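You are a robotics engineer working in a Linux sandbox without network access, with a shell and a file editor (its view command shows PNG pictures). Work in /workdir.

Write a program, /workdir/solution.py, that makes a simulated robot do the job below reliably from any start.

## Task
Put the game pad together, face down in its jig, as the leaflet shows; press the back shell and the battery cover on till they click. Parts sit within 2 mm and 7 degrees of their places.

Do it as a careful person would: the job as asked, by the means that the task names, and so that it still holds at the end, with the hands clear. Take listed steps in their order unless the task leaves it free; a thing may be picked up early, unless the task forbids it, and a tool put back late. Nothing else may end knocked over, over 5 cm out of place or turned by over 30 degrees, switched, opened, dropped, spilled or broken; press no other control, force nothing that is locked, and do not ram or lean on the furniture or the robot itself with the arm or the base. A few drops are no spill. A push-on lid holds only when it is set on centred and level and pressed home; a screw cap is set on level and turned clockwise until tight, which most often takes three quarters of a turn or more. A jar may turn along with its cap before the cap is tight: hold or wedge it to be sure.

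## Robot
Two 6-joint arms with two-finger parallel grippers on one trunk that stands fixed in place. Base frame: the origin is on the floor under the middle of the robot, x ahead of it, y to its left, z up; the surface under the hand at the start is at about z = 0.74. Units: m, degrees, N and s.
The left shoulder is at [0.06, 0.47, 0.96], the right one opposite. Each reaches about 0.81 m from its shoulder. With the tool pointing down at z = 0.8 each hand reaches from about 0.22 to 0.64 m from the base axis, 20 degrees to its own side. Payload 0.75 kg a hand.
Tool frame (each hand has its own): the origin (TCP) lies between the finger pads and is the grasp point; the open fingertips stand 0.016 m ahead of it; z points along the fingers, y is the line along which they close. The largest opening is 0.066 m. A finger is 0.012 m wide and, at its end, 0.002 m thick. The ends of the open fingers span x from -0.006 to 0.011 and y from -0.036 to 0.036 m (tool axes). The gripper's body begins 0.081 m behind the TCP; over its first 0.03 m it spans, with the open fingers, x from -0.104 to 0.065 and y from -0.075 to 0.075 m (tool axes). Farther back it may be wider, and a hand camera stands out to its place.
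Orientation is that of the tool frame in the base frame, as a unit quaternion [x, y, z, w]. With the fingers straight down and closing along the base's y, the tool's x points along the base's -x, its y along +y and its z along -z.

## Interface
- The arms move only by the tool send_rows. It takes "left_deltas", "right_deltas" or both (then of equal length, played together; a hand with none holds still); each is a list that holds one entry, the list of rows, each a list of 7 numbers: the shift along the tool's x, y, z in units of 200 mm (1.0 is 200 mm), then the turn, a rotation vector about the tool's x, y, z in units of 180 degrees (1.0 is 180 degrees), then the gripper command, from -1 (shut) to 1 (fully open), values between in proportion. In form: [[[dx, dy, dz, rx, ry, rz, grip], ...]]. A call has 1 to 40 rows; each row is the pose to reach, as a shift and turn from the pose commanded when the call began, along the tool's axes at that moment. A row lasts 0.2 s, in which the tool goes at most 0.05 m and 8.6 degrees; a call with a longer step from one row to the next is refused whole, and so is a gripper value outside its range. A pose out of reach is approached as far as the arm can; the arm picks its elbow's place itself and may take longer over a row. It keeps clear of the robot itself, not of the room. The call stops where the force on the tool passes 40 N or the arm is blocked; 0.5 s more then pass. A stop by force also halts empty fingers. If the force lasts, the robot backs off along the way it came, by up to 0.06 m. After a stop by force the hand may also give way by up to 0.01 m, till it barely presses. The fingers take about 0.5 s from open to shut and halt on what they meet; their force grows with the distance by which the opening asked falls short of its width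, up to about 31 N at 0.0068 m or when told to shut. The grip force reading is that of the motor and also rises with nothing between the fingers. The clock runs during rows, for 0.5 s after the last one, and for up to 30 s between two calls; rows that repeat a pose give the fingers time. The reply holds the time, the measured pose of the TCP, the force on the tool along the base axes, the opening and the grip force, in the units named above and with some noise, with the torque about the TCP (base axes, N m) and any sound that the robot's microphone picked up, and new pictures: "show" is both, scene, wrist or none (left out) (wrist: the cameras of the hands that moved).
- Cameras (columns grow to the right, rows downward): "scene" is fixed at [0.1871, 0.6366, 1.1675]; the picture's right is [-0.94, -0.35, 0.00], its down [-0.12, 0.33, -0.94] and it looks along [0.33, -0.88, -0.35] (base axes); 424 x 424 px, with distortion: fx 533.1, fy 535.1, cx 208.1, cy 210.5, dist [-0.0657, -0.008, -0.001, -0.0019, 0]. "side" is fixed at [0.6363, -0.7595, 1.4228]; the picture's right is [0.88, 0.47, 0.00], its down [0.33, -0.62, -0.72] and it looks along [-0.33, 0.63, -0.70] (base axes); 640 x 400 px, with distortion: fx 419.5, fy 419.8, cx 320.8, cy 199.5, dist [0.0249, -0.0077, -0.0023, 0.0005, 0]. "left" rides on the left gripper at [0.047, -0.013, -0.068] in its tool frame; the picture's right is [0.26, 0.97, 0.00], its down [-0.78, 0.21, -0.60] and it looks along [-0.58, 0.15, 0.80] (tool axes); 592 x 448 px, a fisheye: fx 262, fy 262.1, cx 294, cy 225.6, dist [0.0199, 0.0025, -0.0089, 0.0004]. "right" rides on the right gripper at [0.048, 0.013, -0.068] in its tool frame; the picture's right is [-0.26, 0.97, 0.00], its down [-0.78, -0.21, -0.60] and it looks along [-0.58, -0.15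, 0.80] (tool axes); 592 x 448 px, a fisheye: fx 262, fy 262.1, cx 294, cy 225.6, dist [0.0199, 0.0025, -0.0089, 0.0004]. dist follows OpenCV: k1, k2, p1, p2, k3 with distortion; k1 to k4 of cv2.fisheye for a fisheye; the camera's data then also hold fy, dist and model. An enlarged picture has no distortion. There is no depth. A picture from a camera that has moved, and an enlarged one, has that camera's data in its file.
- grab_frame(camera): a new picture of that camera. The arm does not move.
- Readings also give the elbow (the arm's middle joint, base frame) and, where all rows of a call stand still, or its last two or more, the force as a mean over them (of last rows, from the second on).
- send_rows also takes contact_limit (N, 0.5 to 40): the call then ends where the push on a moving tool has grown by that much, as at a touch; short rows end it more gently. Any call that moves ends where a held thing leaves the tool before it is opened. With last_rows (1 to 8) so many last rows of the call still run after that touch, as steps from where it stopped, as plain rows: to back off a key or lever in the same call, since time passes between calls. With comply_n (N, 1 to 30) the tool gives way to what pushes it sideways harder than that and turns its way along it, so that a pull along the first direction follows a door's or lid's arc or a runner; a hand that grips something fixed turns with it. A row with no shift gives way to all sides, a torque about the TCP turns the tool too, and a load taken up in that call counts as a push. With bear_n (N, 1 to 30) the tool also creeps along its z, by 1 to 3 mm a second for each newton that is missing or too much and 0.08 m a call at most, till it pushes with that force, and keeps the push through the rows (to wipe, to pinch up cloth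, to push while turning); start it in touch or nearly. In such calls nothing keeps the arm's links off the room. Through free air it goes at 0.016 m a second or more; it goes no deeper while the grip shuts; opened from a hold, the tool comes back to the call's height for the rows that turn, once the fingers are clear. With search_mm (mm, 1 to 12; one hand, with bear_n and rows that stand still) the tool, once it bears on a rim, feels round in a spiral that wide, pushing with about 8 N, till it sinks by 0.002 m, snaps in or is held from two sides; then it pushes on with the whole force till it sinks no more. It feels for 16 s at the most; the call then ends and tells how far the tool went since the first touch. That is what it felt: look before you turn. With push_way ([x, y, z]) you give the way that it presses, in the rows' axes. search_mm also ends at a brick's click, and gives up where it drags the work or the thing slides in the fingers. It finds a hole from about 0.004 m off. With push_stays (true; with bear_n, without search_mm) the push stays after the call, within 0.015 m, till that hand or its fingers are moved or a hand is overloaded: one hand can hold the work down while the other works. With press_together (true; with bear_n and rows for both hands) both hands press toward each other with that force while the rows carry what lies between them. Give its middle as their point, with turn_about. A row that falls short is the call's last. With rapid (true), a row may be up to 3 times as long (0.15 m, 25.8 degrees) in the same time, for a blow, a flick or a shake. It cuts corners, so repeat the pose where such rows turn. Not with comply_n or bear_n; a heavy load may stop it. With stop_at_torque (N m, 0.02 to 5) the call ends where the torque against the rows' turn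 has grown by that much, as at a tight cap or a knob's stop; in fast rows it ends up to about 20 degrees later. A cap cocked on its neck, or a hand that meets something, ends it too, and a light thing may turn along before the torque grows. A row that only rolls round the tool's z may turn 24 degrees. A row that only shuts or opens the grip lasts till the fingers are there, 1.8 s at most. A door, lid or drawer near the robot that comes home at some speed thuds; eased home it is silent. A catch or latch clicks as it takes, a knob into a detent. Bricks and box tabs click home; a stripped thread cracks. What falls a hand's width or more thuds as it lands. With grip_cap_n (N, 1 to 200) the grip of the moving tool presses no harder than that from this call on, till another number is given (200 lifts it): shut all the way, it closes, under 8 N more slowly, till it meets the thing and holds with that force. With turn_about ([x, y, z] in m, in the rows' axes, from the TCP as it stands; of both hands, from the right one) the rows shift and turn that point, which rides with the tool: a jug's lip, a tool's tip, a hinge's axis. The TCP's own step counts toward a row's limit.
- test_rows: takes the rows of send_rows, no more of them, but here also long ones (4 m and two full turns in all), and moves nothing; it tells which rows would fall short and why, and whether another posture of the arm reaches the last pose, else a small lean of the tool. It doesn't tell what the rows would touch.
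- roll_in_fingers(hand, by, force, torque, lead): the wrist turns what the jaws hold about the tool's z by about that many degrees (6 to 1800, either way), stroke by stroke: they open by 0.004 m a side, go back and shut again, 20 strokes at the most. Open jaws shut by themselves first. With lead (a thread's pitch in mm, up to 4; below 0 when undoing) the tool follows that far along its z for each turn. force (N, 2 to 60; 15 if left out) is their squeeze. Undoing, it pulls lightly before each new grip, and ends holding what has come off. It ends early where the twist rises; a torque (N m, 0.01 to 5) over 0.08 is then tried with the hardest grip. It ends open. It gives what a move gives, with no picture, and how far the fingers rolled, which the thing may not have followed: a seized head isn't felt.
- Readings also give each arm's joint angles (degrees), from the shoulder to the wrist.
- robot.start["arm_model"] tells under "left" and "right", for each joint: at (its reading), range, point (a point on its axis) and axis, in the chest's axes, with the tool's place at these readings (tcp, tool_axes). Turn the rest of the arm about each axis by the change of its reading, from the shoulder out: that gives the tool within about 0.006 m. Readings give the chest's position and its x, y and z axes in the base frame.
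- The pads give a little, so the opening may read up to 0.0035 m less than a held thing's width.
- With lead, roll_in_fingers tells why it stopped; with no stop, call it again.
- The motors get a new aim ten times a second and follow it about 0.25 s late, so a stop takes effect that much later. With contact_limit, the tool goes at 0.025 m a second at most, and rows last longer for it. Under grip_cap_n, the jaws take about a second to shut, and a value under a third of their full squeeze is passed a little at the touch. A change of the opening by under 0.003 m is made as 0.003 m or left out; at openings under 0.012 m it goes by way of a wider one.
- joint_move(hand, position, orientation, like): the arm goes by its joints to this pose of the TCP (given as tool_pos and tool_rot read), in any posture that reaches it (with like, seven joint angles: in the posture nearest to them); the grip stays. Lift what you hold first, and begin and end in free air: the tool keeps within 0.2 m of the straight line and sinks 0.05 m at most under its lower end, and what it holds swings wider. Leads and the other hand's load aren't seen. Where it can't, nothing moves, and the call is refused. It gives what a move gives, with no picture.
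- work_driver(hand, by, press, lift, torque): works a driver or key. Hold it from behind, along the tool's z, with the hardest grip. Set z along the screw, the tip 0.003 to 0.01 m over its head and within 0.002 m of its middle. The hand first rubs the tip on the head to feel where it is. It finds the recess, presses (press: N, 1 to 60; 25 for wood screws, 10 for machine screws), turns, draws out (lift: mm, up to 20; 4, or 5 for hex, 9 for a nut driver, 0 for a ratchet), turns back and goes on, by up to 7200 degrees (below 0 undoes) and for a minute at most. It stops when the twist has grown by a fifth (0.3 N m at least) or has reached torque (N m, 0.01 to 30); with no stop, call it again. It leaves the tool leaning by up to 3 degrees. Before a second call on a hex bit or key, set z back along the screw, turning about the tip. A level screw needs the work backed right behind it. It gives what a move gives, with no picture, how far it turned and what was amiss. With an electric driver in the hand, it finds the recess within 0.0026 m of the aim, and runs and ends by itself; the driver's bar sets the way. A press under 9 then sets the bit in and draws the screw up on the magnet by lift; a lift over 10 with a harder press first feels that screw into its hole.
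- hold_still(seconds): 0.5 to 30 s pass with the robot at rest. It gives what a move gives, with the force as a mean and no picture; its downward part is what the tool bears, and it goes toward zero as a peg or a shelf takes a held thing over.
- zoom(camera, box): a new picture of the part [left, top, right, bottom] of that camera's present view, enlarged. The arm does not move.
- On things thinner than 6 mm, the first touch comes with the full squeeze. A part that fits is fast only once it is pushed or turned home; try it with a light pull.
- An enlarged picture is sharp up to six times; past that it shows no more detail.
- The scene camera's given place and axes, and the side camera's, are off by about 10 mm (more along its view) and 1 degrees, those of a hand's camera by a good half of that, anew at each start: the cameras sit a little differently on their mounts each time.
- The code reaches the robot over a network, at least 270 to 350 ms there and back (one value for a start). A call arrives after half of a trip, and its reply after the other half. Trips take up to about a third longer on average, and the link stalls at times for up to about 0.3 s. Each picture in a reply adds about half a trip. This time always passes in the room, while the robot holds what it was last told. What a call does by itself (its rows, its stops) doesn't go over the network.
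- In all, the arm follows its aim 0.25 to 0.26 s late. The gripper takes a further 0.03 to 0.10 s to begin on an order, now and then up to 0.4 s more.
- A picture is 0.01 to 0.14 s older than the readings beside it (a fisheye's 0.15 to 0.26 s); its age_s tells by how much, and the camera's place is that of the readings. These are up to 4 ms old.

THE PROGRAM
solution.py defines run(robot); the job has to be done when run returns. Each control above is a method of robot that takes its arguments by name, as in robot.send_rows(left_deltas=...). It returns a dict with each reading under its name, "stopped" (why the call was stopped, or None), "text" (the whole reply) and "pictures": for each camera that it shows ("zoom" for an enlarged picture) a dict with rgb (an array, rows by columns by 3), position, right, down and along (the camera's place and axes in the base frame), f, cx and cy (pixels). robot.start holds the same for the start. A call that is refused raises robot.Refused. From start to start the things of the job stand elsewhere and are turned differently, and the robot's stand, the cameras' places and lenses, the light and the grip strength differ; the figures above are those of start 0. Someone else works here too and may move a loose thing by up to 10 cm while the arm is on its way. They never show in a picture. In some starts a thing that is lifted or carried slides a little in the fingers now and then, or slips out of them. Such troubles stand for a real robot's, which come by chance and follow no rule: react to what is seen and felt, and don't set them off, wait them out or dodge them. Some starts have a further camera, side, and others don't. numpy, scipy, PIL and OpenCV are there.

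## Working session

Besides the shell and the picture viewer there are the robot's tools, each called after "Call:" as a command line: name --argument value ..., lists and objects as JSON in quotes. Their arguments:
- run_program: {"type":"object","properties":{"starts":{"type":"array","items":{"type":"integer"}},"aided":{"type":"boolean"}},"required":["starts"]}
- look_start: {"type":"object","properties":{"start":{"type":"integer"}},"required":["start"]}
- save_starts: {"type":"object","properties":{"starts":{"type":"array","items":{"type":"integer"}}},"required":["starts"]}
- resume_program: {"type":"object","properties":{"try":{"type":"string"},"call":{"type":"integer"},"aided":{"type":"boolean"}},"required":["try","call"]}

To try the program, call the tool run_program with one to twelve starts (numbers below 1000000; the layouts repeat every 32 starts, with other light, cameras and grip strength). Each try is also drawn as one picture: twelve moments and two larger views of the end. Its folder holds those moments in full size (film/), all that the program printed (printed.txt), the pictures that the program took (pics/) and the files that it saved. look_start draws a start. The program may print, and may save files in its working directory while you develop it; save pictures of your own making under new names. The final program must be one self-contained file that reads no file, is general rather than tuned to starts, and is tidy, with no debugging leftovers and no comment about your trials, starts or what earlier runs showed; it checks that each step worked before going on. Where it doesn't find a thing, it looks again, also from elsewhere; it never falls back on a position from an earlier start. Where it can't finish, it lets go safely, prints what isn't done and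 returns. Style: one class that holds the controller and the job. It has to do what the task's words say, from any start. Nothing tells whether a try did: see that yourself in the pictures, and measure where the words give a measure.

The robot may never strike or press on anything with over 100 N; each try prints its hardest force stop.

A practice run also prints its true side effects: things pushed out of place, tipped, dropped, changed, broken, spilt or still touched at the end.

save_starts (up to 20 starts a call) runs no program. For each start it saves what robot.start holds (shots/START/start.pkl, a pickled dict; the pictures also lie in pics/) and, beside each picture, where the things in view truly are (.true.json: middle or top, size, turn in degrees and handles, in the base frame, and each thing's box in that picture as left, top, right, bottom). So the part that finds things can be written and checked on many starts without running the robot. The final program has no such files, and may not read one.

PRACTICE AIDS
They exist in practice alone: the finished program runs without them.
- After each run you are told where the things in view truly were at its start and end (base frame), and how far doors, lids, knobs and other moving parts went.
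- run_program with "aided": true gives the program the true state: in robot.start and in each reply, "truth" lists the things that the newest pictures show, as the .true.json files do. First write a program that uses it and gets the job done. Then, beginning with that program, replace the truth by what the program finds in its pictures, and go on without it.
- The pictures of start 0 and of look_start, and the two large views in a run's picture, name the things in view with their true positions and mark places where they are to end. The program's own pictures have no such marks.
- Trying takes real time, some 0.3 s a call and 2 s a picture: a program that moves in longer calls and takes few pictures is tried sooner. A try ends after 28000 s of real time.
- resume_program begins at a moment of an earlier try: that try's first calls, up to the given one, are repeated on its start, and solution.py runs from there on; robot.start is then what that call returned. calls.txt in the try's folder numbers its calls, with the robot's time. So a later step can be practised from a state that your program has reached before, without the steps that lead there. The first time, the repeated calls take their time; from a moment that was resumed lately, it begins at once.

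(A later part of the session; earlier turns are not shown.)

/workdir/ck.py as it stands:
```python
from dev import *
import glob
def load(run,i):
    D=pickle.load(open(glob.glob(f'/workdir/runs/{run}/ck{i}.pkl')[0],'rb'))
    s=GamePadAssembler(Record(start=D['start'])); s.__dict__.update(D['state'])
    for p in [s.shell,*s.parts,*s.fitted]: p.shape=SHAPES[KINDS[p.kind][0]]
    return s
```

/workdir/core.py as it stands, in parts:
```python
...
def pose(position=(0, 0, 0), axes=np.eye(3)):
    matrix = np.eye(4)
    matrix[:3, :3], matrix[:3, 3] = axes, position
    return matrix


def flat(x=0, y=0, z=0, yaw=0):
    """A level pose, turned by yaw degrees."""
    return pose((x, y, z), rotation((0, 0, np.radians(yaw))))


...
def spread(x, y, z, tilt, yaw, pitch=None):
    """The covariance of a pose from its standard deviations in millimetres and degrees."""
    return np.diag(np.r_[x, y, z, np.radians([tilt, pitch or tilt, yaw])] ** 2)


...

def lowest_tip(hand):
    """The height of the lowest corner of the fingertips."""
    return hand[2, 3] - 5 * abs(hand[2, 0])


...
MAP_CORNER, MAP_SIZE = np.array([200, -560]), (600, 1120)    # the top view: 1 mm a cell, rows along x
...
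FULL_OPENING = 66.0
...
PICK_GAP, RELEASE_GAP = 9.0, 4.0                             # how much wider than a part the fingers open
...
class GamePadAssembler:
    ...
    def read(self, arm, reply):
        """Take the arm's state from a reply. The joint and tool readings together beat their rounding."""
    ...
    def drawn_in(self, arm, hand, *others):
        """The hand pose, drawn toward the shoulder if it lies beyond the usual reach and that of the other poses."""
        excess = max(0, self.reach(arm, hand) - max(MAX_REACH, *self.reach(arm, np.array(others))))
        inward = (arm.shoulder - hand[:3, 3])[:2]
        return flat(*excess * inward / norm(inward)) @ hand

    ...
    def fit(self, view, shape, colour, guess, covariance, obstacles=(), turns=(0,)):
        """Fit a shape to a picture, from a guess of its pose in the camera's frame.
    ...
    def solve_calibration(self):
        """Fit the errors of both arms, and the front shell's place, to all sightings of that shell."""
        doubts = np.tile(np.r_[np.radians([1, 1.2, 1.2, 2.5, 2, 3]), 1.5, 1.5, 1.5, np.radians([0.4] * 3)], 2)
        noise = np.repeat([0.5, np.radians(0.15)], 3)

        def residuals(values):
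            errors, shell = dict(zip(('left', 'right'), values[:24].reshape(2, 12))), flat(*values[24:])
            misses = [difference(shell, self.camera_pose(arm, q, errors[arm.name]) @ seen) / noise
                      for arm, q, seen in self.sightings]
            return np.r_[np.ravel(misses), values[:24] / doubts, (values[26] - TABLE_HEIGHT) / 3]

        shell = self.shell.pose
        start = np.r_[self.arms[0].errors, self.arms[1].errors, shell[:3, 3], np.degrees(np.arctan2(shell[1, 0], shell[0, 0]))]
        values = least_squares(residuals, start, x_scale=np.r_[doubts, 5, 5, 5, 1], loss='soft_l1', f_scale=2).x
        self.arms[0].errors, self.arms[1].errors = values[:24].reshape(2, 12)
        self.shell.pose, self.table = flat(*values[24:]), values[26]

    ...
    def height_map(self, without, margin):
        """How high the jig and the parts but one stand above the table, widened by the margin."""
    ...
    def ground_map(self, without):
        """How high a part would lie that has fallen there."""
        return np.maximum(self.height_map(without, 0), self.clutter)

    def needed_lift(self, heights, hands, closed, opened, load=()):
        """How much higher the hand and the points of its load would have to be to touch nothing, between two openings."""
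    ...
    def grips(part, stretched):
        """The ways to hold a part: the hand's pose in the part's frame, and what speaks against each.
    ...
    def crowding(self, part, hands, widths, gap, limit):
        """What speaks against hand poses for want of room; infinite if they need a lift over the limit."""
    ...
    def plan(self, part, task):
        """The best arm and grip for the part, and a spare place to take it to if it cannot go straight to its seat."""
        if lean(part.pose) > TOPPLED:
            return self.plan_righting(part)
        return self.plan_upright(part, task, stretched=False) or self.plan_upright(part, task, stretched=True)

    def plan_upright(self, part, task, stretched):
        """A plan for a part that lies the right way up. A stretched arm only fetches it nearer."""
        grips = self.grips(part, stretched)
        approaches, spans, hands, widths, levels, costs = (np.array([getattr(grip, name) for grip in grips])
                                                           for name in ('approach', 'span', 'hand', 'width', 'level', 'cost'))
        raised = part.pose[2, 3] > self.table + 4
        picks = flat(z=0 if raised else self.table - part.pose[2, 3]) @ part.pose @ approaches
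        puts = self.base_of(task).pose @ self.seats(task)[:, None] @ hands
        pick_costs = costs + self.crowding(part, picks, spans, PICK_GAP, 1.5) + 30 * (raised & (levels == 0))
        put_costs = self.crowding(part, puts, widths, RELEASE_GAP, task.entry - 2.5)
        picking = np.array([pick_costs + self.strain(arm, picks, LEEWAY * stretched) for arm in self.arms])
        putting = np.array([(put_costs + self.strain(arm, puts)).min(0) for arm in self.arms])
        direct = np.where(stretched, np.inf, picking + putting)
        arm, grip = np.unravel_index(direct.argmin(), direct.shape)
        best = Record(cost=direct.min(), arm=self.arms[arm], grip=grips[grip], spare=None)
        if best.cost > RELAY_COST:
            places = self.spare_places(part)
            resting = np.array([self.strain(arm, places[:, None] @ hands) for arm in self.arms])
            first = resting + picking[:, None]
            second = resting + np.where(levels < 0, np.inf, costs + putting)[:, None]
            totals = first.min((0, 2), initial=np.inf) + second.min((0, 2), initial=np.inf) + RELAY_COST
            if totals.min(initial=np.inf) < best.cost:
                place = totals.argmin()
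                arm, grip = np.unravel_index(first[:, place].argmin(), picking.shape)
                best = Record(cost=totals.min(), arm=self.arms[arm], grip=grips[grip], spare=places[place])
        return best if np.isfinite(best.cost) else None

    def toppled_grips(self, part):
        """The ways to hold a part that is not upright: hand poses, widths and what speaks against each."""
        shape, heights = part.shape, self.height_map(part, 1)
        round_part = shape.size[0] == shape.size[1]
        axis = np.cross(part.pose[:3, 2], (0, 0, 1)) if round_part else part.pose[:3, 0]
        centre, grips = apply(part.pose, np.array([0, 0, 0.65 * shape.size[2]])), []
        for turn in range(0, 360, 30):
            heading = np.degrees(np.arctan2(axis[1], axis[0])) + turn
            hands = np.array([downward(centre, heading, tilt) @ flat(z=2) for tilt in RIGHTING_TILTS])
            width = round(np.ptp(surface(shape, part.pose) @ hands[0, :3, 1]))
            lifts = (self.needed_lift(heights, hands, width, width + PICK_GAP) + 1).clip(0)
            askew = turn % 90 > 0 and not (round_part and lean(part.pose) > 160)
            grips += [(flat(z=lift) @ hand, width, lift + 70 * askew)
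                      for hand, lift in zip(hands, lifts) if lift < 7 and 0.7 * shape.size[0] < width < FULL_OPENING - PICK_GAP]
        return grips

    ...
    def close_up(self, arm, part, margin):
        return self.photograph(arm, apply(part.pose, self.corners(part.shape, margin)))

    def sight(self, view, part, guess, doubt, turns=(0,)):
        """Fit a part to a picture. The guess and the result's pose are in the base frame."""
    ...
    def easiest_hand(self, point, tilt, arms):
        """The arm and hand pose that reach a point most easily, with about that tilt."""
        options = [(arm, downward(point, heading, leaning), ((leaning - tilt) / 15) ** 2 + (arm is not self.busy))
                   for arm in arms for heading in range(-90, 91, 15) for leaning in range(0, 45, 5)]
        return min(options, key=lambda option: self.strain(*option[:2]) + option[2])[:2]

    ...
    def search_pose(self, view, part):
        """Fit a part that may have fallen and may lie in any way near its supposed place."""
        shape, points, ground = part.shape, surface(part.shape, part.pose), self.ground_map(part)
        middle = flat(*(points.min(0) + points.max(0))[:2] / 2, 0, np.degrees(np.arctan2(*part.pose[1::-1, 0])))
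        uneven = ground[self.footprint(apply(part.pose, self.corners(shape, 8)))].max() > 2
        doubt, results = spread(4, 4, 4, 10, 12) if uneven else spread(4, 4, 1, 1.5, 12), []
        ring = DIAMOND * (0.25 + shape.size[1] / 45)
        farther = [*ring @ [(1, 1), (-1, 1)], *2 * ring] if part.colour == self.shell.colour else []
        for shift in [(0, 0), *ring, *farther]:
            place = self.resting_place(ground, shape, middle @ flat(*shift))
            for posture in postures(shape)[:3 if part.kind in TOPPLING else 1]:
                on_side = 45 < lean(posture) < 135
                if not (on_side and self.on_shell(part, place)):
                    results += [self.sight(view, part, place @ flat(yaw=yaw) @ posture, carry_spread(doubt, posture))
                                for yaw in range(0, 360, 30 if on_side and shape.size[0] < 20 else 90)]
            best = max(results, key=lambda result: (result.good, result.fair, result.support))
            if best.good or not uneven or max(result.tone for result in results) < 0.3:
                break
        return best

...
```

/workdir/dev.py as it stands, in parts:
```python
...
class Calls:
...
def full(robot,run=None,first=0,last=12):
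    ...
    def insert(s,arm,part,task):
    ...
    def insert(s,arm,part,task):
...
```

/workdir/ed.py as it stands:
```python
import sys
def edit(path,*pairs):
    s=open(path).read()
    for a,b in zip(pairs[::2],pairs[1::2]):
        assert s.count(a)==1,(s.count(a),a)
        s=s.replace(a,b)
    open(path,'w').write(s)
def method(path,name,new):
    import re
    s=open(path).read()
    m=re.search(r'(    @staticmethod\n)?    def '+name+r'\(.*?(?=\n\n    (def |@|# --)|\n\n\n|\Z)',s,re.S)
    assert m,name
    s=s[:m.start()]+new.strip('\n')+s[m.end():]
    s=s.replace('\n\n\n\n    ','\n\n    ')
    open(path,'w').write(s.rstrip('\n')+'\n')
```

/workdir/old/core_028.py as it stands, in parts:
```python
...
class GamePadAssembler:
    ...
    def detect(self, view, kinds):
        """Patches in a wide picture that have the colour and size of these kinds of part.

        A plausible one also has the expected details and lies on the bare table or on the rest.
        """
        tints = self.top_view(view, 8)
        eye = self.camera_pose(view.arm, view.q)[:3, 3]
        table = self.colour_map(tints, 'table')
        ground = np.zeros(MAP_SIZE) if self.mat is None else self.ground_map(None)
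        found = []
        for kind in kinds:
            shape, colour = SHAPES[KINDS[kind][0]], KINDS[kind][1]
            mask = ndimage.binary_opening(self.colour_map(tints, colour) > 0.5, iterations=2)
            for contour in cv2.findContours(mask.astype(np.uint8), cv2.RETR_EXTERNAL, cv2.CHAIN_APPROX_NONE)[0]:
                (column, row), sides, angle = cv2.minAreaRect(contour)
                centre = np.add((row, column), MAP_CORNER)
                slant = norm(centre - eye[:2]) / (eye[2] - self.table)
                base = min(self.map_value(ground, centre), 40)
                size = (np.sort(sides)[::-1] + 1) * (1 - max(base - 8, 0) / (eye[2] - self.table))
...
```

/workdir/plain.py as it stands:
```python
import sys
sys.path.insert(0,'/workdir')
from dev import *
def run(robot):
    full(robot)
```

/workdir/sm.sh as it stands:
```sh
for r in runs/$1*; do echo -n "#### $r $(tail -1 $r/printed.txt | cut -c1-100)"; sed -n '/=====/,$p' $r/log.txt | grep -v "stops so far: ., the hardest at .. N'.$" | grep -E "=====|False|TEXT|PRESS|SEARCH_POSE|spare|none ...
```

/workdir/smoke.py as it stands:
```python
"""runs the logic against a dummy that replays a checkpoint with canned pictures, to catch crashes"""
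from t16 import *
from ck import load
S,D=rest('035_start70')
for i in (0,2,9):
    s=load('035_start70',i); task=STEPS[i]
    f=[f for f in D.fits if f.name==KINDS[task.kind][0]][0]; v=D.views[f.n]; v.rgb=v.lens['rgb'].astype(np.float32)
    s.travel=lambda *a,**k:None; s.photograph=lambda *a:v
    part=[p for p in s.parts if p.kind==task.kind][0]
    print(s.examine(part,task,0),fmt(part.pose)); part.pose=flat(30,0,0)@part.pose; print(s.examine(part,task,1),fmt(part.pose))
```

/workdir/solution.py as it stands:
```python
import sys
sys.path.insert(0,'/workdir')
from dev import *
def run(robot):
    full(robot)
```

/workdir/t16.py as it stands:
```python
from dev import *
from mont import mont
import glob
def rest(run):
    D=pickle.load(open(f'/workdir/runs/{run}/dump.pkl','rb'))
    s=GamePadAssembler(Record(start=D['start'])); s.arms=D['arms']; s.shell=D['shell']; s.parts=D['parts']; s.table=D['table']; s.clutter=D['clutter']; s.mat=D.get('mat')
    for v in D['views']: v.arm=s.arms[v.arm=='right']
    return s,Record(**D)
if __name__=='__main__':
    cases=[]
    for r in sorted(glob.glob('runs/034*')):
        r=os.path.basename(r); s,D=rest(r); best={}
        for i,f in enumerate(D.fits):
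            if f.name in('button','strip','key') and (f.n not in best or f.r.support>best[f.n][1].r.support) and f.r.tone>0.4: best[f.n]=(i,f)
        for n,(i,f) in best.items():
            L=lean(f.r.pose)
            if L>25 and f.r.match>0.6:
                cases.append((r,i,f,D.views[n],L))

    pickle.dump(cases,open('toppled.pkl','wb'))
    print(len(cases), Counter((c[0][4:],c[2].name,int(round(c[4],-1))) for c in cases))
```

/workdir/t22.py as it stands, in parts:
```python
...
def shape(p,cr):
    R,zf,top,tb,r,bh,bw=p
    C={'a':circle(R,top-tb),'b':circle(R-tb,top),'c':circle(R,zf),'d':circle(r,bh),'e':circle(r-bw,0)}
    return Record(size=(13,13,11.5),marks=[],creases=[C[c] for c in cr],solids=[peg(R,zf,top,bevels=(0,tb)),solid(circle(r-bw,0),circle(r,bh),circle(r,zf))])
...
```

```bash
cd /workdir; ls runs/*/leaf.jpg | head -30; sh sm.sh 056 | sed -E 's/< *[0-9.]+ SEARCH_POSE True[^>]*>/o/g' | cut -c1-420
```

```text
#### runs/056_start257 done 961.9 |dire op. |star ppss. |oran ps. |oran ps. |crea op.pt. |crea ops. |rubb Rpp. |rubb Rpp. |boar Rpp. |back p.*P. |batt ps. |cove p.*P. |end 
#### runs/056_start289 done 1084.1 |dire ps. |star < 288.9 BEST_SEAT None> < 288.9 INSERT False>ps. |oran ps. |oran pp. |crea opp. |crea ops. |rubb Rpp. |rubb Rpps. |boar Rpp. |back op.*P. |batt ps. |cove ps <1060.4 HELD False 34.0 chg [0. 0. 0. 0. 0. 0.] [-0.2 1.4 34.1 y-180.0 >.*P. |end 
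#### runs/056_start290 done 914.8 |dire op. |star Rp. |oran op. |oran < 324.1 SEARCH_POSE False [360.1 -10.9 740.0 y44.6 t0.3] 0.37 -40> < 324.1 EXAMINE False [360.1 -11.4 740.1 y45.0 t0.0]> ops. |crea ops.pt. |crea ops. |rubb p. |rubb Rpps. |boar p.pt. |back p.*P. |batt ps. |cove ps.*P. |end 
#### runs/056_start293 done 821.1 |dire pss. |star p. |oran p. |oran pss. |crea ops. |crea ps. |rubb p. |rubb Rpp. |boar p. |back p.*P. |batt p. |cove p.*P. |end 
#### runs/056_start295 done 871.8 |dire op. |star p. |oran ops. |oran ps. |crea ops.pt. |crea ops. |rubb p. |rubb Rpp. |boar Rp. |back < 695.8 SEARCH_POSE False [402.5 -311.9 739.9 y165.8 t1.4] 0.82 517> op.*P. |batt ops. |cove p.*P. |end 
#### runs/056_start298 done 845.3 |dire op. |star ps. |oran op. |oran p. |crea op. |crea p. |rubb ps. |rubb Rpp. |boar ps.pt. |back p.*P. |batt ps. |cove ps.*P. |end 
#### runs/056_start300 done 801.6 |dire ps. |star ps. |oran op. |oran p. |crea op. |crea ops. |rubb p. |rubb Rpp. |boar Rp. |back ps.*P. |batt p. |cove ps.*P. |end 
#### runs/056_start304 done 960.0 |dire ops. |star Rp. |oran p. |oran ps. |crea ops. |crea ops. |rubb p. |rubb Rpp. |boar Rpps. |back p.*P. |batt pss. |cove p.*P. |end 
#### runs/056_start305 done 937.7 |dire op. |star Rpps. |oran ps. |oran ps. |crea ops. |crea ops. |rubb p. |rubb Rpp. |boar Rp. |back p.*P. |batt ps. |cove ps.*P. |end 
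#### runs/056_start307 done 934.5 |dire op. |star ps. |oran p. |oran p. |crea ops.pt. |crea ops. |rubb ps. |rubb ps. |boar p. |back op.*P. |batt Rpss. |cove ps.*P. |end 
#### runs/056_start308 done 964.3 |dire R ops. |star p. |oran ps. |oran ps. |crea ops.pt. |crea ops. |rubb Rpps. |rubb Rpp. |boar Rpp. |back p.*P. |batt ps. |cove p.*P. |end 
#### runs/056_start309 done 919.2 |dire op. |star ps. |oran ops. |oran p. |crea p. |crea op. |rubb Rpps. |rubb ps. |boar R < 670.5 PICK_UP False> < 674.3 SEARCH_POSE False [371.1 -60.5 739.7 y-15.2 t0.5] 0.43 -34> < 674.3 EXAMINE False [370.8 -60.4 740.5 y-105.2 t0.1]> opps. |back p.*P. |batt ps. |cove ps.*P. |end ls: cannot access 'runs/*/leaf.jpg': No such file or directory
```

```bash
cd /workdir; ls pics | head -60; ls shots | head -40; ls start0/pics; ls runs/056_start293/film
```

```text
a.png
c_036_start103.png
c_036_start103_156.png
c_036_start103_157.png
c_036_start106.png
c_036_start106_159.png
c_036_start106_160.png
c_036_start107.png
c_036_start107_134.png
c_036_start107_135.png
k23.png
k30.png
k32.png
k34.png
k36.png
k37.png
k48.png
k61.png
k68.png
k69.png
m1.png
m2.png
m3.png
m4.png
m5.png
start17_100.png
start17_103.png
start17_109.png
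start39_125.png
start39_128.png
start39_137.png
start49_106.png
start49_109.png
start49_115.png
start66_100.png
start66_109.png
start66_97.png
0
1
10
11
12
13
14
15
2
3
4
5
6
7
8
9
000_left.json
000_left.png
000_right.json
000_right.png
000_scene.json
000_scene.png
000_side.json
000_side.png
00_0s.png
01_29s.png
02_55s.png
03_103s.png
04_155s.png
05_192s.png
06_245s.png
07_314s.png
08_397s.png
09_568s.png
10_705s.png
11_829s.png
```

```bash
cd /workdir; cat > leaf.py <<'E'
import sys
sys.path.insert(0,'/workdir')
import dev
from dev import *
def run(robot):
    dev.LEAF=True
    full(robot,last=0)
E
cp leaf.py solution.py
```

```text
(no output)
```

Call:
run_program --starts '[337,339,341]'

```text
start 337: the program ran to its end; ended at 161 s after 65 calls; force stops 0; side effects: none; picture: runs/057_start337/film.png
truly, at the start (base frame, m): orange pad button middle [0.394, -0.102, 0.746], turned 15.0 degrees; cream pad button middle [0.32, -0.33, 0.746], turned 176.0 degrees; cream pad button middle [0.305, 0.008, 0.746], turned 162.0 degrees; orange pad button middle [0.445, -0.2, 0.746], turned -72.0 degrees; direction key middle [0.452, 0.312, 0.746], turned 111.0 degrees; start key strip middle [0.383, 0.179, 0.745], turned 40.0 degrees; contact rubber middle [0.51, 0.166, 0.756], turned -98.0 degrees; contact rubber middle [0.5, 0.09, 0.756], turned -98.0 degrees; pad circuit board middle [0.566, 0.12, 0.758], turned -98.0 degrees; battery pack middle [0.442, -0.329, 0.744], turned -38.0 degrees; back shell middle [0.54, -0.26, 0.749], turned -85.0 degrees; battery cover middle [0.336, -0.196, 0.746], turned 178.0 degrees; alcohol bottle middle [0.375, -0.432, 0.783], turned -80.0 degrees; swab tube middle [0.455, -0.431, 0.783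], turned -85.0 degrees; polish bottle middle [0.3, -0.432, 0.776], turned -95.0 degrees; contact spray can middle [0.535, -0.43, 0.792], turned -105.0 degrees
truly, at the end (base frame, m): orange pad button middle [0.394, -0.102, 0.746], turned 15.0 degrees; cream pad button middle [0.32, -0.33, 0.746], turned 176.0 degrees; cream pad button middle [0.305, 0.008, 0.746], turned 162.0 degrees; orange pad button middle [0.445, -0.2, 0.746], turned -72.0 degrees; direction key middle [0.452, 0.312, 0.746], turned 111.0 degrees; start key strip middle [0.383, 0.179, 0.745], turned 40.0 degrees; contact rubber middle [0.51, 0.166, 0.756], turned -98.0 degrees; contact rubber middle [0.5, 0.09, 0.756], turned -98.0 degrees; pad circuit board middle [0.566, 0.12, 0.758], turned -98.0 degrees; battery pack middle [0.442, -0.329, 0.744], turned -38.0 degrees; back shell middle [0.54, -0.26, 0.749], turned -85.0 degrees; battery cover middle [0.336, -0.196, 0.746], turned 178.0 degrees; polish bottle middle [0.3, -0.432, 0.776], turned -95.0 degrees; alcohol bottle middle [0.375, -0.432, 0.783], turned -80.0 degrees; yellow lead middle [0.372, 0.431, 0.743]; swab tube middle [0.455, -0.431, 0.783], turned -85.0 degrees
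done 152.2

start 339: the program ran to its end; ended at 165 s after 63 calls; force stops 0; side effects: none; picture: runs/057_start339/film.png
truly, at the start (base frame, m): orange pad button middle [0.559, 0.118, 0.746], turned 163.0 degrees; cream pad button middle [0.399, 0.009, 0.746], turned -118.0 degrees; cream pad button middle [0.511, -0.199, 0.746], turned -47.0 degrees; orange pad button middle [0.433, -0.126, 0.746], turned 105.0 degrees; direction key middle [0.344, 0.037, 0.746], turned -16.0 degrees; start key strip middle [0.356, 0.259, 0.745], turned 177.0 degrees; contact rubber middle [0.426, 0.311, 0.756], turned -83.0 degrees; contact rubber middle [0.435, 0.235, 0.756], turned -83.0 degrees; pad circuit board middle [0.491, 0.281, 0.758], turned -83.0 degrees; battery pack middle [0.31, -0.217, 0.744], turned -51.0 degrees; back shell middle [0.578, -0.116, 0.749], turned 95.0 degrees; battery cover middle [0.329, 0.136, 0.746], turned 64.0 degrees; ribbed rest middle [0.461, 0.277, 0.747], turned -83.0 degrees; front shell middle [0.475, 0.05, 0.759], turned -90.0 degrees; alcohol bottle middle [0.375, -0.332, 0.783], turned -80.0 degrees; polish bottle middle [0.3, -0.332, 0.776], turned -95.0 degrees
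truly, at the end (base frame, m): orange pad button middle [0.559, 0.118, 0.746], turned 163.0 degrees; cream pad button middle [0.399, 0.009, 0.746], turned -118.0 degrees; cream pad button middle [0.511, -0.199, 0.746], turned -47.0 degrees; orange pad button middle [0.433, -0.126, 0.746], turned 105.0 degrees; direction key middle [0.344, 0.037, 0.746], turned -16.0 degrees; start key strip middle [0.356, 0.259, 0.745], turned 177.0 degrees; contact rubber middle [0.426, 0.311, 0.756], turned -83.0 degrees; contact rubber middle [0.435, 0.235, 0.756], turned -83.0 degrees; pad circuit board middle [0.491, 0.281, 0.758], turned -83.0 degrees; battery pack middle [0.31, -0.217, 0.744], turned -51.0 degrees; back shell middle [0.578, -0.116, 0.749], turned 95.0 degrees; battery cover middle [0.329, 0.136, 0.746], turned 64.0 degrees; polish bottle middle [0.3, -0.332, 0.776], turned -95.0 degrees; alcohol bottle middle [0.375, -0.332, 0.783], turned -80.0 degrees; swab tube middle [0.455, -0.331, 0.783], turned -85.0 degrees; ribbed rest middle [0.461, 0.277, 0.747], turned -83.0 degrees
done 155.2

start 341: the program ran to its end; ended at 171 s after 63 calls; force stops 0; side effects: none; picture: runs/057_start341/film.png
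truly, at the start (base frame, m): orange pad button middle [0.323, -0.335, 0.746], turned -100.0 degrees; cream pad button middle [0.318, -0.132, 0.746], turned -75.0 degrees; cream pad button middle [0.589, -0.068, 0.746], turned 164.0 degrees; orange pad button middle [0.304, -0.089, 0.746], turned 93.0 degrees; direction key middle [0.369, 0.072, 0.746], turned 91.0 degrees; start key strip middle [0.379, -0.091, 0.745], turned -78.0 degrees; contact rubber middle [0.505, 0.099, 0.756], turned -94.0 degrees; contact rubber middle [0.499, 0.023, 0.756], turned -94.0 degrees; pad circuit board middle [0.563, 0.056, 0.758], turned -94.0 degrees; battery pack middle [0.39, -0.293, 0.744], turned -137.0 degrees; back shell middle [0.438, -0.407, 0.749], turned -165.0 degrees; battery cover middle [0.307, -0.014, 0.746], turned -97.0 degrees; ribbed rest middle [0.533, 0.059, 0.747], turned -94.0 degrees; front shell middle [0.475, -0.15, 0.759], turned -90.0 degrees; alcohol bottle middle [0.375, -0.532, 0.783], turned -80.0 degrees; swab tube middle [0.455, -0.531, 0.783], turned -85.0 degrees
truly, at the end (base frame, m): orange pad button middle [0.323, -0.335, 0.746], turned -100.0 degrees; cream pad button middle [0.318, -0.132, 0.746], turned -75.0 degrees; cream pad button middle [0.589, -0.068, 0.746], turned 164.0 degrees; orange pad button middle [0.304, -0.089, 0.746], turned 93.0 degrees; direction key middle [0.369, 0.072, 0.746], turned 91.0 degrees; start key strip middle [0.379, -0.091, 0.745], turned -78.0 degrees; contact rubber middle [0.505, 0.099, 0.756], turned -94.0 degrees; contact rubber middle [0.499, 0.023, 0.756], turned -94.0 degrees; pad circuit board middle [0.563, 0.056, 0.758], turned -94.0 degrees; battery pack middle [0.39, -0.293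, 0.744], turned -137.0 degrees; back shell middle [0.438, -0.407, 0.749], turned -165.0 degrees; battery cover middle [0.307, -0.014, 0.746], turned -97.0 degrees; yellow lead middle [0.372, 0.331, 0.743]; yellow plug middle [0.484, 0.297, 0.746], turned -90.0 degrees; yellow plug middle [0.49, 0.363, 0.746], turned -90.0 degrees; polish bottle middle [0.3, -0.532, 0.776], turned -95.0 degrees
done 161.7
```

```bash
cd /workdir; python -c "
import cv2,glob,numpy as np
I=[cv2.imread(f) for f in sorted(glob.glob('runs/057*/leaf.jpg'))]; print([i.shape for i in I])
I=[cv2.resize(i,(760,760),interpolation=cv2.INTER_CUBIC)[130:620] for i in I]
cv2.imwrite('pics/m1.png',np.vstack(I))"
```

```text
[(592, 592, 3), (592, 592, 3), (592, 592, 3)]
```

View /workdir/pics/m1.png

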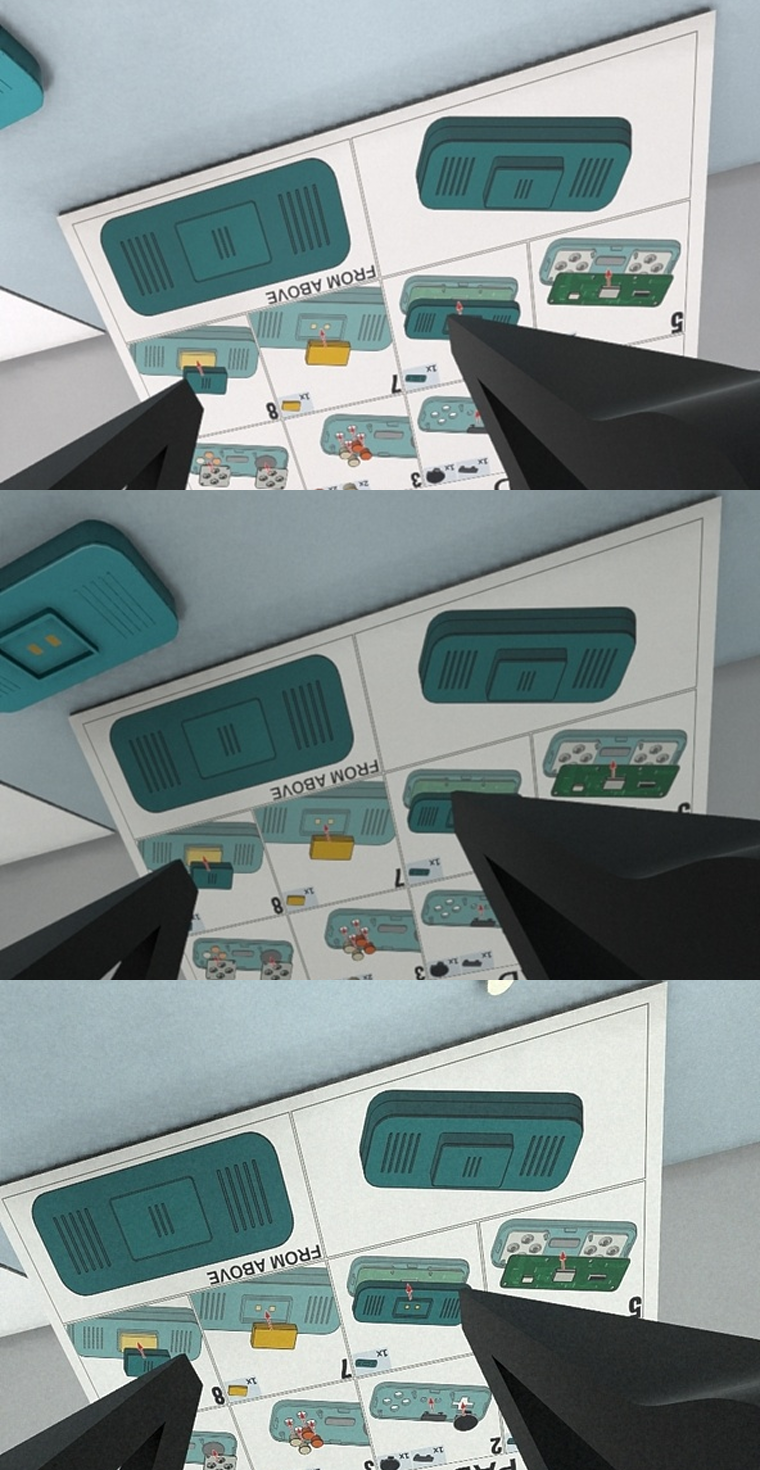

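```bash
cd /workdir; python -c "
import cv2,glob,numpy as np
m=cv2.imread('pics/m1.png')
I=[m[y-55:y+35,x-150:x+190][::-1,::-1] for x,y in [(350,455),(350,945),(310,1435)]]
cv2.imwrite('pics/m2.png',cv2.resize(np.vstack(I),None,fx=3.4,fy=3.4,interpolation=cv2.INTER_CUBIC))"
```

```text
(no output)
```

View /workdir/pics/m2.png

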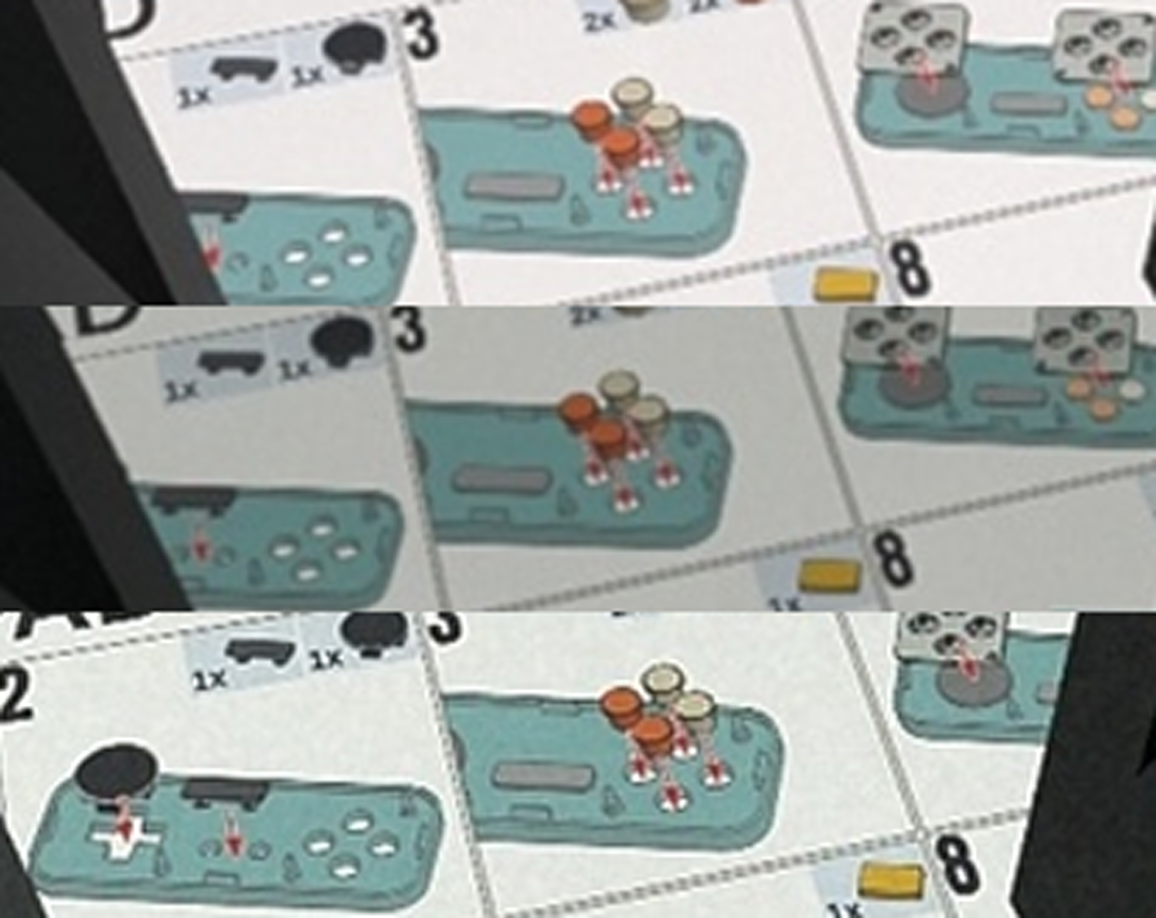

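```bash
cd /workdir; awk 'length>125{print FNR": "length": "$0}' core.py; python -m pyflakes core.py 2>&1 | head; python - <<'E'
import re,ast
src=open('/workdir/core.py').read()
t=ast.parse(src)
names=[n.name for n in ast.walk(t) if isinstance(n,ast.FunctionDef)]+[x.id for n in t.body if isinstance(n,ast.Assign) for tt in n.targets for x in ast.walk(tt) if isinstance(x,ast.Name)]
print([n for n in names if len(re.findall(r'\b'+n+r'\b',src))<2])
E
```

```text
211: 129:     'strip': (24, (6, 7, 8), [(heading, 32, shift) for heading in (90, 270) for shift in (0, 2.5)] + [(0, 11, 0), (180, 11, 0)]),
514: 129:         start, end = (self.drawn_in(arm, flat(z=max(0, self.table + height - hand[2, 3])) @ hand, hand) for hand in (here, goal))
753: 128:         ground, on_table = (np.zeros(MAP_SIZE), True) if self.mat is None else (self.ground_map(None), self.mat.any(1)[:, None])
871: 133:             results += [self.fit(view, shape, 'dark', flat(z=depth) @ arm.tips, spread(9, 9, 9, 0.8, 0.8)) for depth in (0, 12, -12)]
906: 127:         start = np.r_[self.arms[0].errors, self.arms[1].errors, shell[:3, 3], np.degrees(np.arctan2(shell[1, 0], shell[0, 0]))]
1002: 132:         points = np.einsum('...ij,nj->...ni', hands[..., :3, :3], np.vstack([np.hstack(fingers).T, body])) + hands[..., None, :3, 3]
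1024: 127:                 grips.append(Record(approach=approach, span=span, hand=hand, width=width, level=level, force=force, cost=cost))
1034: 126:             tight, near, wide, tall = (self.needed_lift(heights, hands[chosen], width, min(width + gap, FULL_OPENING)).clip(0)
1036: 126:             costs[chosen] = np.where(tight > limit, np.inf, 0.5 * tight + 0.4 * near + 0.15 * wide + 0.3 * (tall - 2).clip(0))
1062: 126:                                                            for name in ('approach', 'span', 'hand', 'width', 'level', 'cost'))
1098: 128:                       for hand, lift in zip(hands, lifts) if lift < 7 and 0.7 * shape.size[0] < width < FULL_OPENING - PICK_GAP]
1115: 126:         put_costs = self.crowding(part, puts, widths.max(), RELEASE_GAP, 0) + norm((puts - part.pose)[:, :2, 3], axis=1) / 200
1289: 126:         arm, hand = (plan.arm, part.pose @ plan.grip.approach) if plan else self.easiest_hand(part.pose[:3, 3], 10, self.arms)
1369: 141:         result = self.sight(self.close_up(arm, part, 6), part, part.pose, spread(1.5, 1.5, 1, 0.4, 1.5 + 2 * (part.kind == 'direction key')))
1451: 130:             lift = max(0, self.needed_lift(self.height_map(part, 0), goal, arm.width, min(arm.width + RELEASE_GAP, FULL_OPENING)))
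python3.13: No module named pyflakes
['run', '__init__']
```

```bash
cd /workdir; cp core.py old/core_056.py; cat > e8.py <<'E'
from ed import *
edit('core.py',
'''    'strip': (24, (6, 7, 8), [(heading, 32, shift) for heading in (90, 270) for shift in (0, 2.5)] + [(0, 11, 0), (180, 11, 0)]),
''','''    'strip': (24, (6, 7, 8), [(90, 32, 0), (90, 32, 2.5), (270, 32, 0), (270, 32, 2.5), (0, 11, 0), (180, 11, 0)]),
''',
'''        start, end = (self.drawn_in(arm, flat(z=max(0, self.table + height - hand[2, 3])) @ hand, hand) for hand in (here, goal))
''','''        start, end = (self.drawn_in(arm, flat(z=max(0, self.table + height - hand[2, 3])) @ hand, hand)
                      for hand in (here, goal))
''',
'''        ground, on_table = (np.zeros(MAP_SIZE), True) if self.mat is None else (self.ground_map(None), self.mat.any(1)[:, None])
''','''        ground = np.zeros(MAP_SIZE) if self.mat is None else self.ground_map(None)
        on_table = self.mat is None or self.mat.any(1)[:, None]
''',
'''            results += [self.fit(view, shape, 'dark', flat(z=depth) @ arm.tips, spread(9, 9, 9, 0.8, 0.8)) for depth in (0, 12, -12)]
''','''            results += [self.fit(view, shape, 'dark', flat(z=depth) @ arm.tips, spread(9, 9, 9, 0.8, 0.8))
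                        for depth in (0, 12, -12)]
''',
'''        shell = self.shell.pose
        start = np.r_[self.arms[0].errors, self.arms[1].errors, shell[:3, 3], np.degrees(np.arctan2(shell[1, 0], shell[0, 0]))]
''','''        start = np.r_[self.arms[0].errors, self.arms[1].errors, self.shell.pose[:3, 3], yaw_of(self.shell.pose)]
''',
'''def lowest_tip(hand):''','''def yaw_of(matrix):
    """By how many degrees a pose's x is turned about the upright."""
    return np.degrees(np.arctan2(matrix[1, 0], matrix[0, 0]))


def lowest_tip(hand):''',
'''0, np.degrees(np.arctan2(*part.pose[1::-1, 0])))''','''0, yaw_of(part.pose))''',
'''        points = np.einsum('...ij,nj->...ni', hands[..., :3, :3], np.vstack([np.hstack(fingers).T, body])) + hands[..., None, :3, 3]
''','''        points = np.vstack([np.hstack(fingers).T, body])
        points = np.einsum('...ij,nj->...ni', hands[..., :3, :3], points) + hands[..., None, :3, 3]
''',
'''                grips.append(Record(approach=approach, span=span, hand=hand, width=width, level=level, force=force, cost=cost))
''','''                grips.append(Record(approach=approach, span=span, hand=hand, width=width, level=level,
                                    force=force, cost=cost))
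''',
'''            tight, near, wide, tall = (self.needed_lift(heights, hands[chosen], width, min(width + gap, FULL_OPENING)).clip(0)
                                       for heights in maps)
            costs[chosen] = np.where(tight > limit, np.inf, 0.5 * tight + 0.4 * near + 0.15 * wide + 0.3 * (tall - 2).clip(0))
''','''            opened = min(width + gap, FULL_OPENING)
            tight, near, wide, tall = (self.needed_lift(heights, hands[chosen], width, opened).clip(0) for heights in maps)
            cost = 0.5 * tight + 0.4 * near + 0.15 * wide + 0.3 * (tall - 2).clip(0)
            costs[chosen] = np.where(tight > limit, np.inf, cost)
''',
'''        approaches, spans, hands, widths, levels, costs = (np.array([getattr(grip, name) for grip in grips])
                                                           for name in ('approach', 'span', 'hand', 'width', 'level', 'cost'))
''','''        approaches, spans, hands, widths, levels, costs = map(np.array, zip(*[
            (grip.approach, grip.span, grip.hand, grip.width, grip.level, grip.cost) for grip in grips]))
''',
'''            grips += [(flat(z=lift) @ hand, width, lift + 70 * askew)
                      for hand, lift in zip(hands, lifts) if lift < 7 and 0.7 * shape.size[0] < width < FULL_OPENING - PICK_GAP]
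''','''            if 0.7 * shape.size[0] < width < FULL_OPENING - PICK_GAP:
                grips += [(flat(z=lift) @ hand, width, lift + 70 * askew) for hand, lift in zip(hands, lifts) if lift < 7]
''',
'''        put_costs = self.crowding(part, puts, widths.max(), RELEASE_GAP, 0) + norm((puts - part.pose)[:, :2, 3], axis=1) / 200
''','''        put_costs = self.crowding(part, puts, widths.max(), RELEASE_GAP, 0)
        put_costs += norm((puts - part.pose)[:, :2, 3], axis=1) / 200
''',
'''        arm, hand = (plan.arm, part.pose @ plan.grip.approach) if plan else self.easiest_hand(part.pose[:3, 3], 10, self.arms)
''','''        if plan:
            arm, hand = plan.arm, part.pose @ plan.grip.approach
        else:
            arm, hand = self.easiest_hand(part.pose[:3, 3], 10, self.arms)
''',
'''        result = self.sight(self.close_up(arm, part, 6), part, part.pose, spread(1.5, 1.5, 1, 0.4, 1.5 + 2 * (part.kind == 'direction key')))
''','''        doubt = spread(1.5, 1.5, 1, 0.4, 3.5 if part.kind == 'direction key' else 1.5)
        result = self.sight(self.close_up(arm, part, 6), part, part.pose, doubt)
''',
'''            lift = max(0, self.needed_lift(self.height_map(part, 0), goal, arm.width, min(arm.width + RELEASE_GAP, FULL_OPENING)))
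''','''            opened = min(arm.width + RELEASE_GAP, FULL_OPENING)
            lift = max(0, self.needed_lift(self.height_map(part, 0), goal, arm.width, opened))
''')
E
python e8.py; awk 'length>125{print FNR": "length": "$0}' core.py; python smoke.py | tail -8; python t24.py 1 | tail -5
```

```text
True [343.3 38.1 739.6 y-112.5 t0.1]
False [373.3 38.1 739.6 y-112.5 t0.1]
True [290.4 -107.7 740.1 y-44.4 t0.2]
False [320.4 -107.7 740.1 y-44.4 t0.2]
True [489.6 -282.7 739.5 y-28.3 t0.0]
False [519.6 -282.7 739.5 y-28.3 t0.0]Traceback (most recent call last):
  File "/workdir/t24.py", line 22, in <module>
    arm.q=s.route(arm,[e,s.raised(arm,h,70),h],35)[-1]
                         ^^^^^^^^
AttributeError: 'GamePadAssembler' object has no attribute 'raised'
```

```bash
cd /workdir; cp plain.py solution.py; rm -rf runs/04[0-6]_*/f runs/03*/f; df -h . | tail -1
```

```text
/dev/vda        252G   32G   50G  40% /
```

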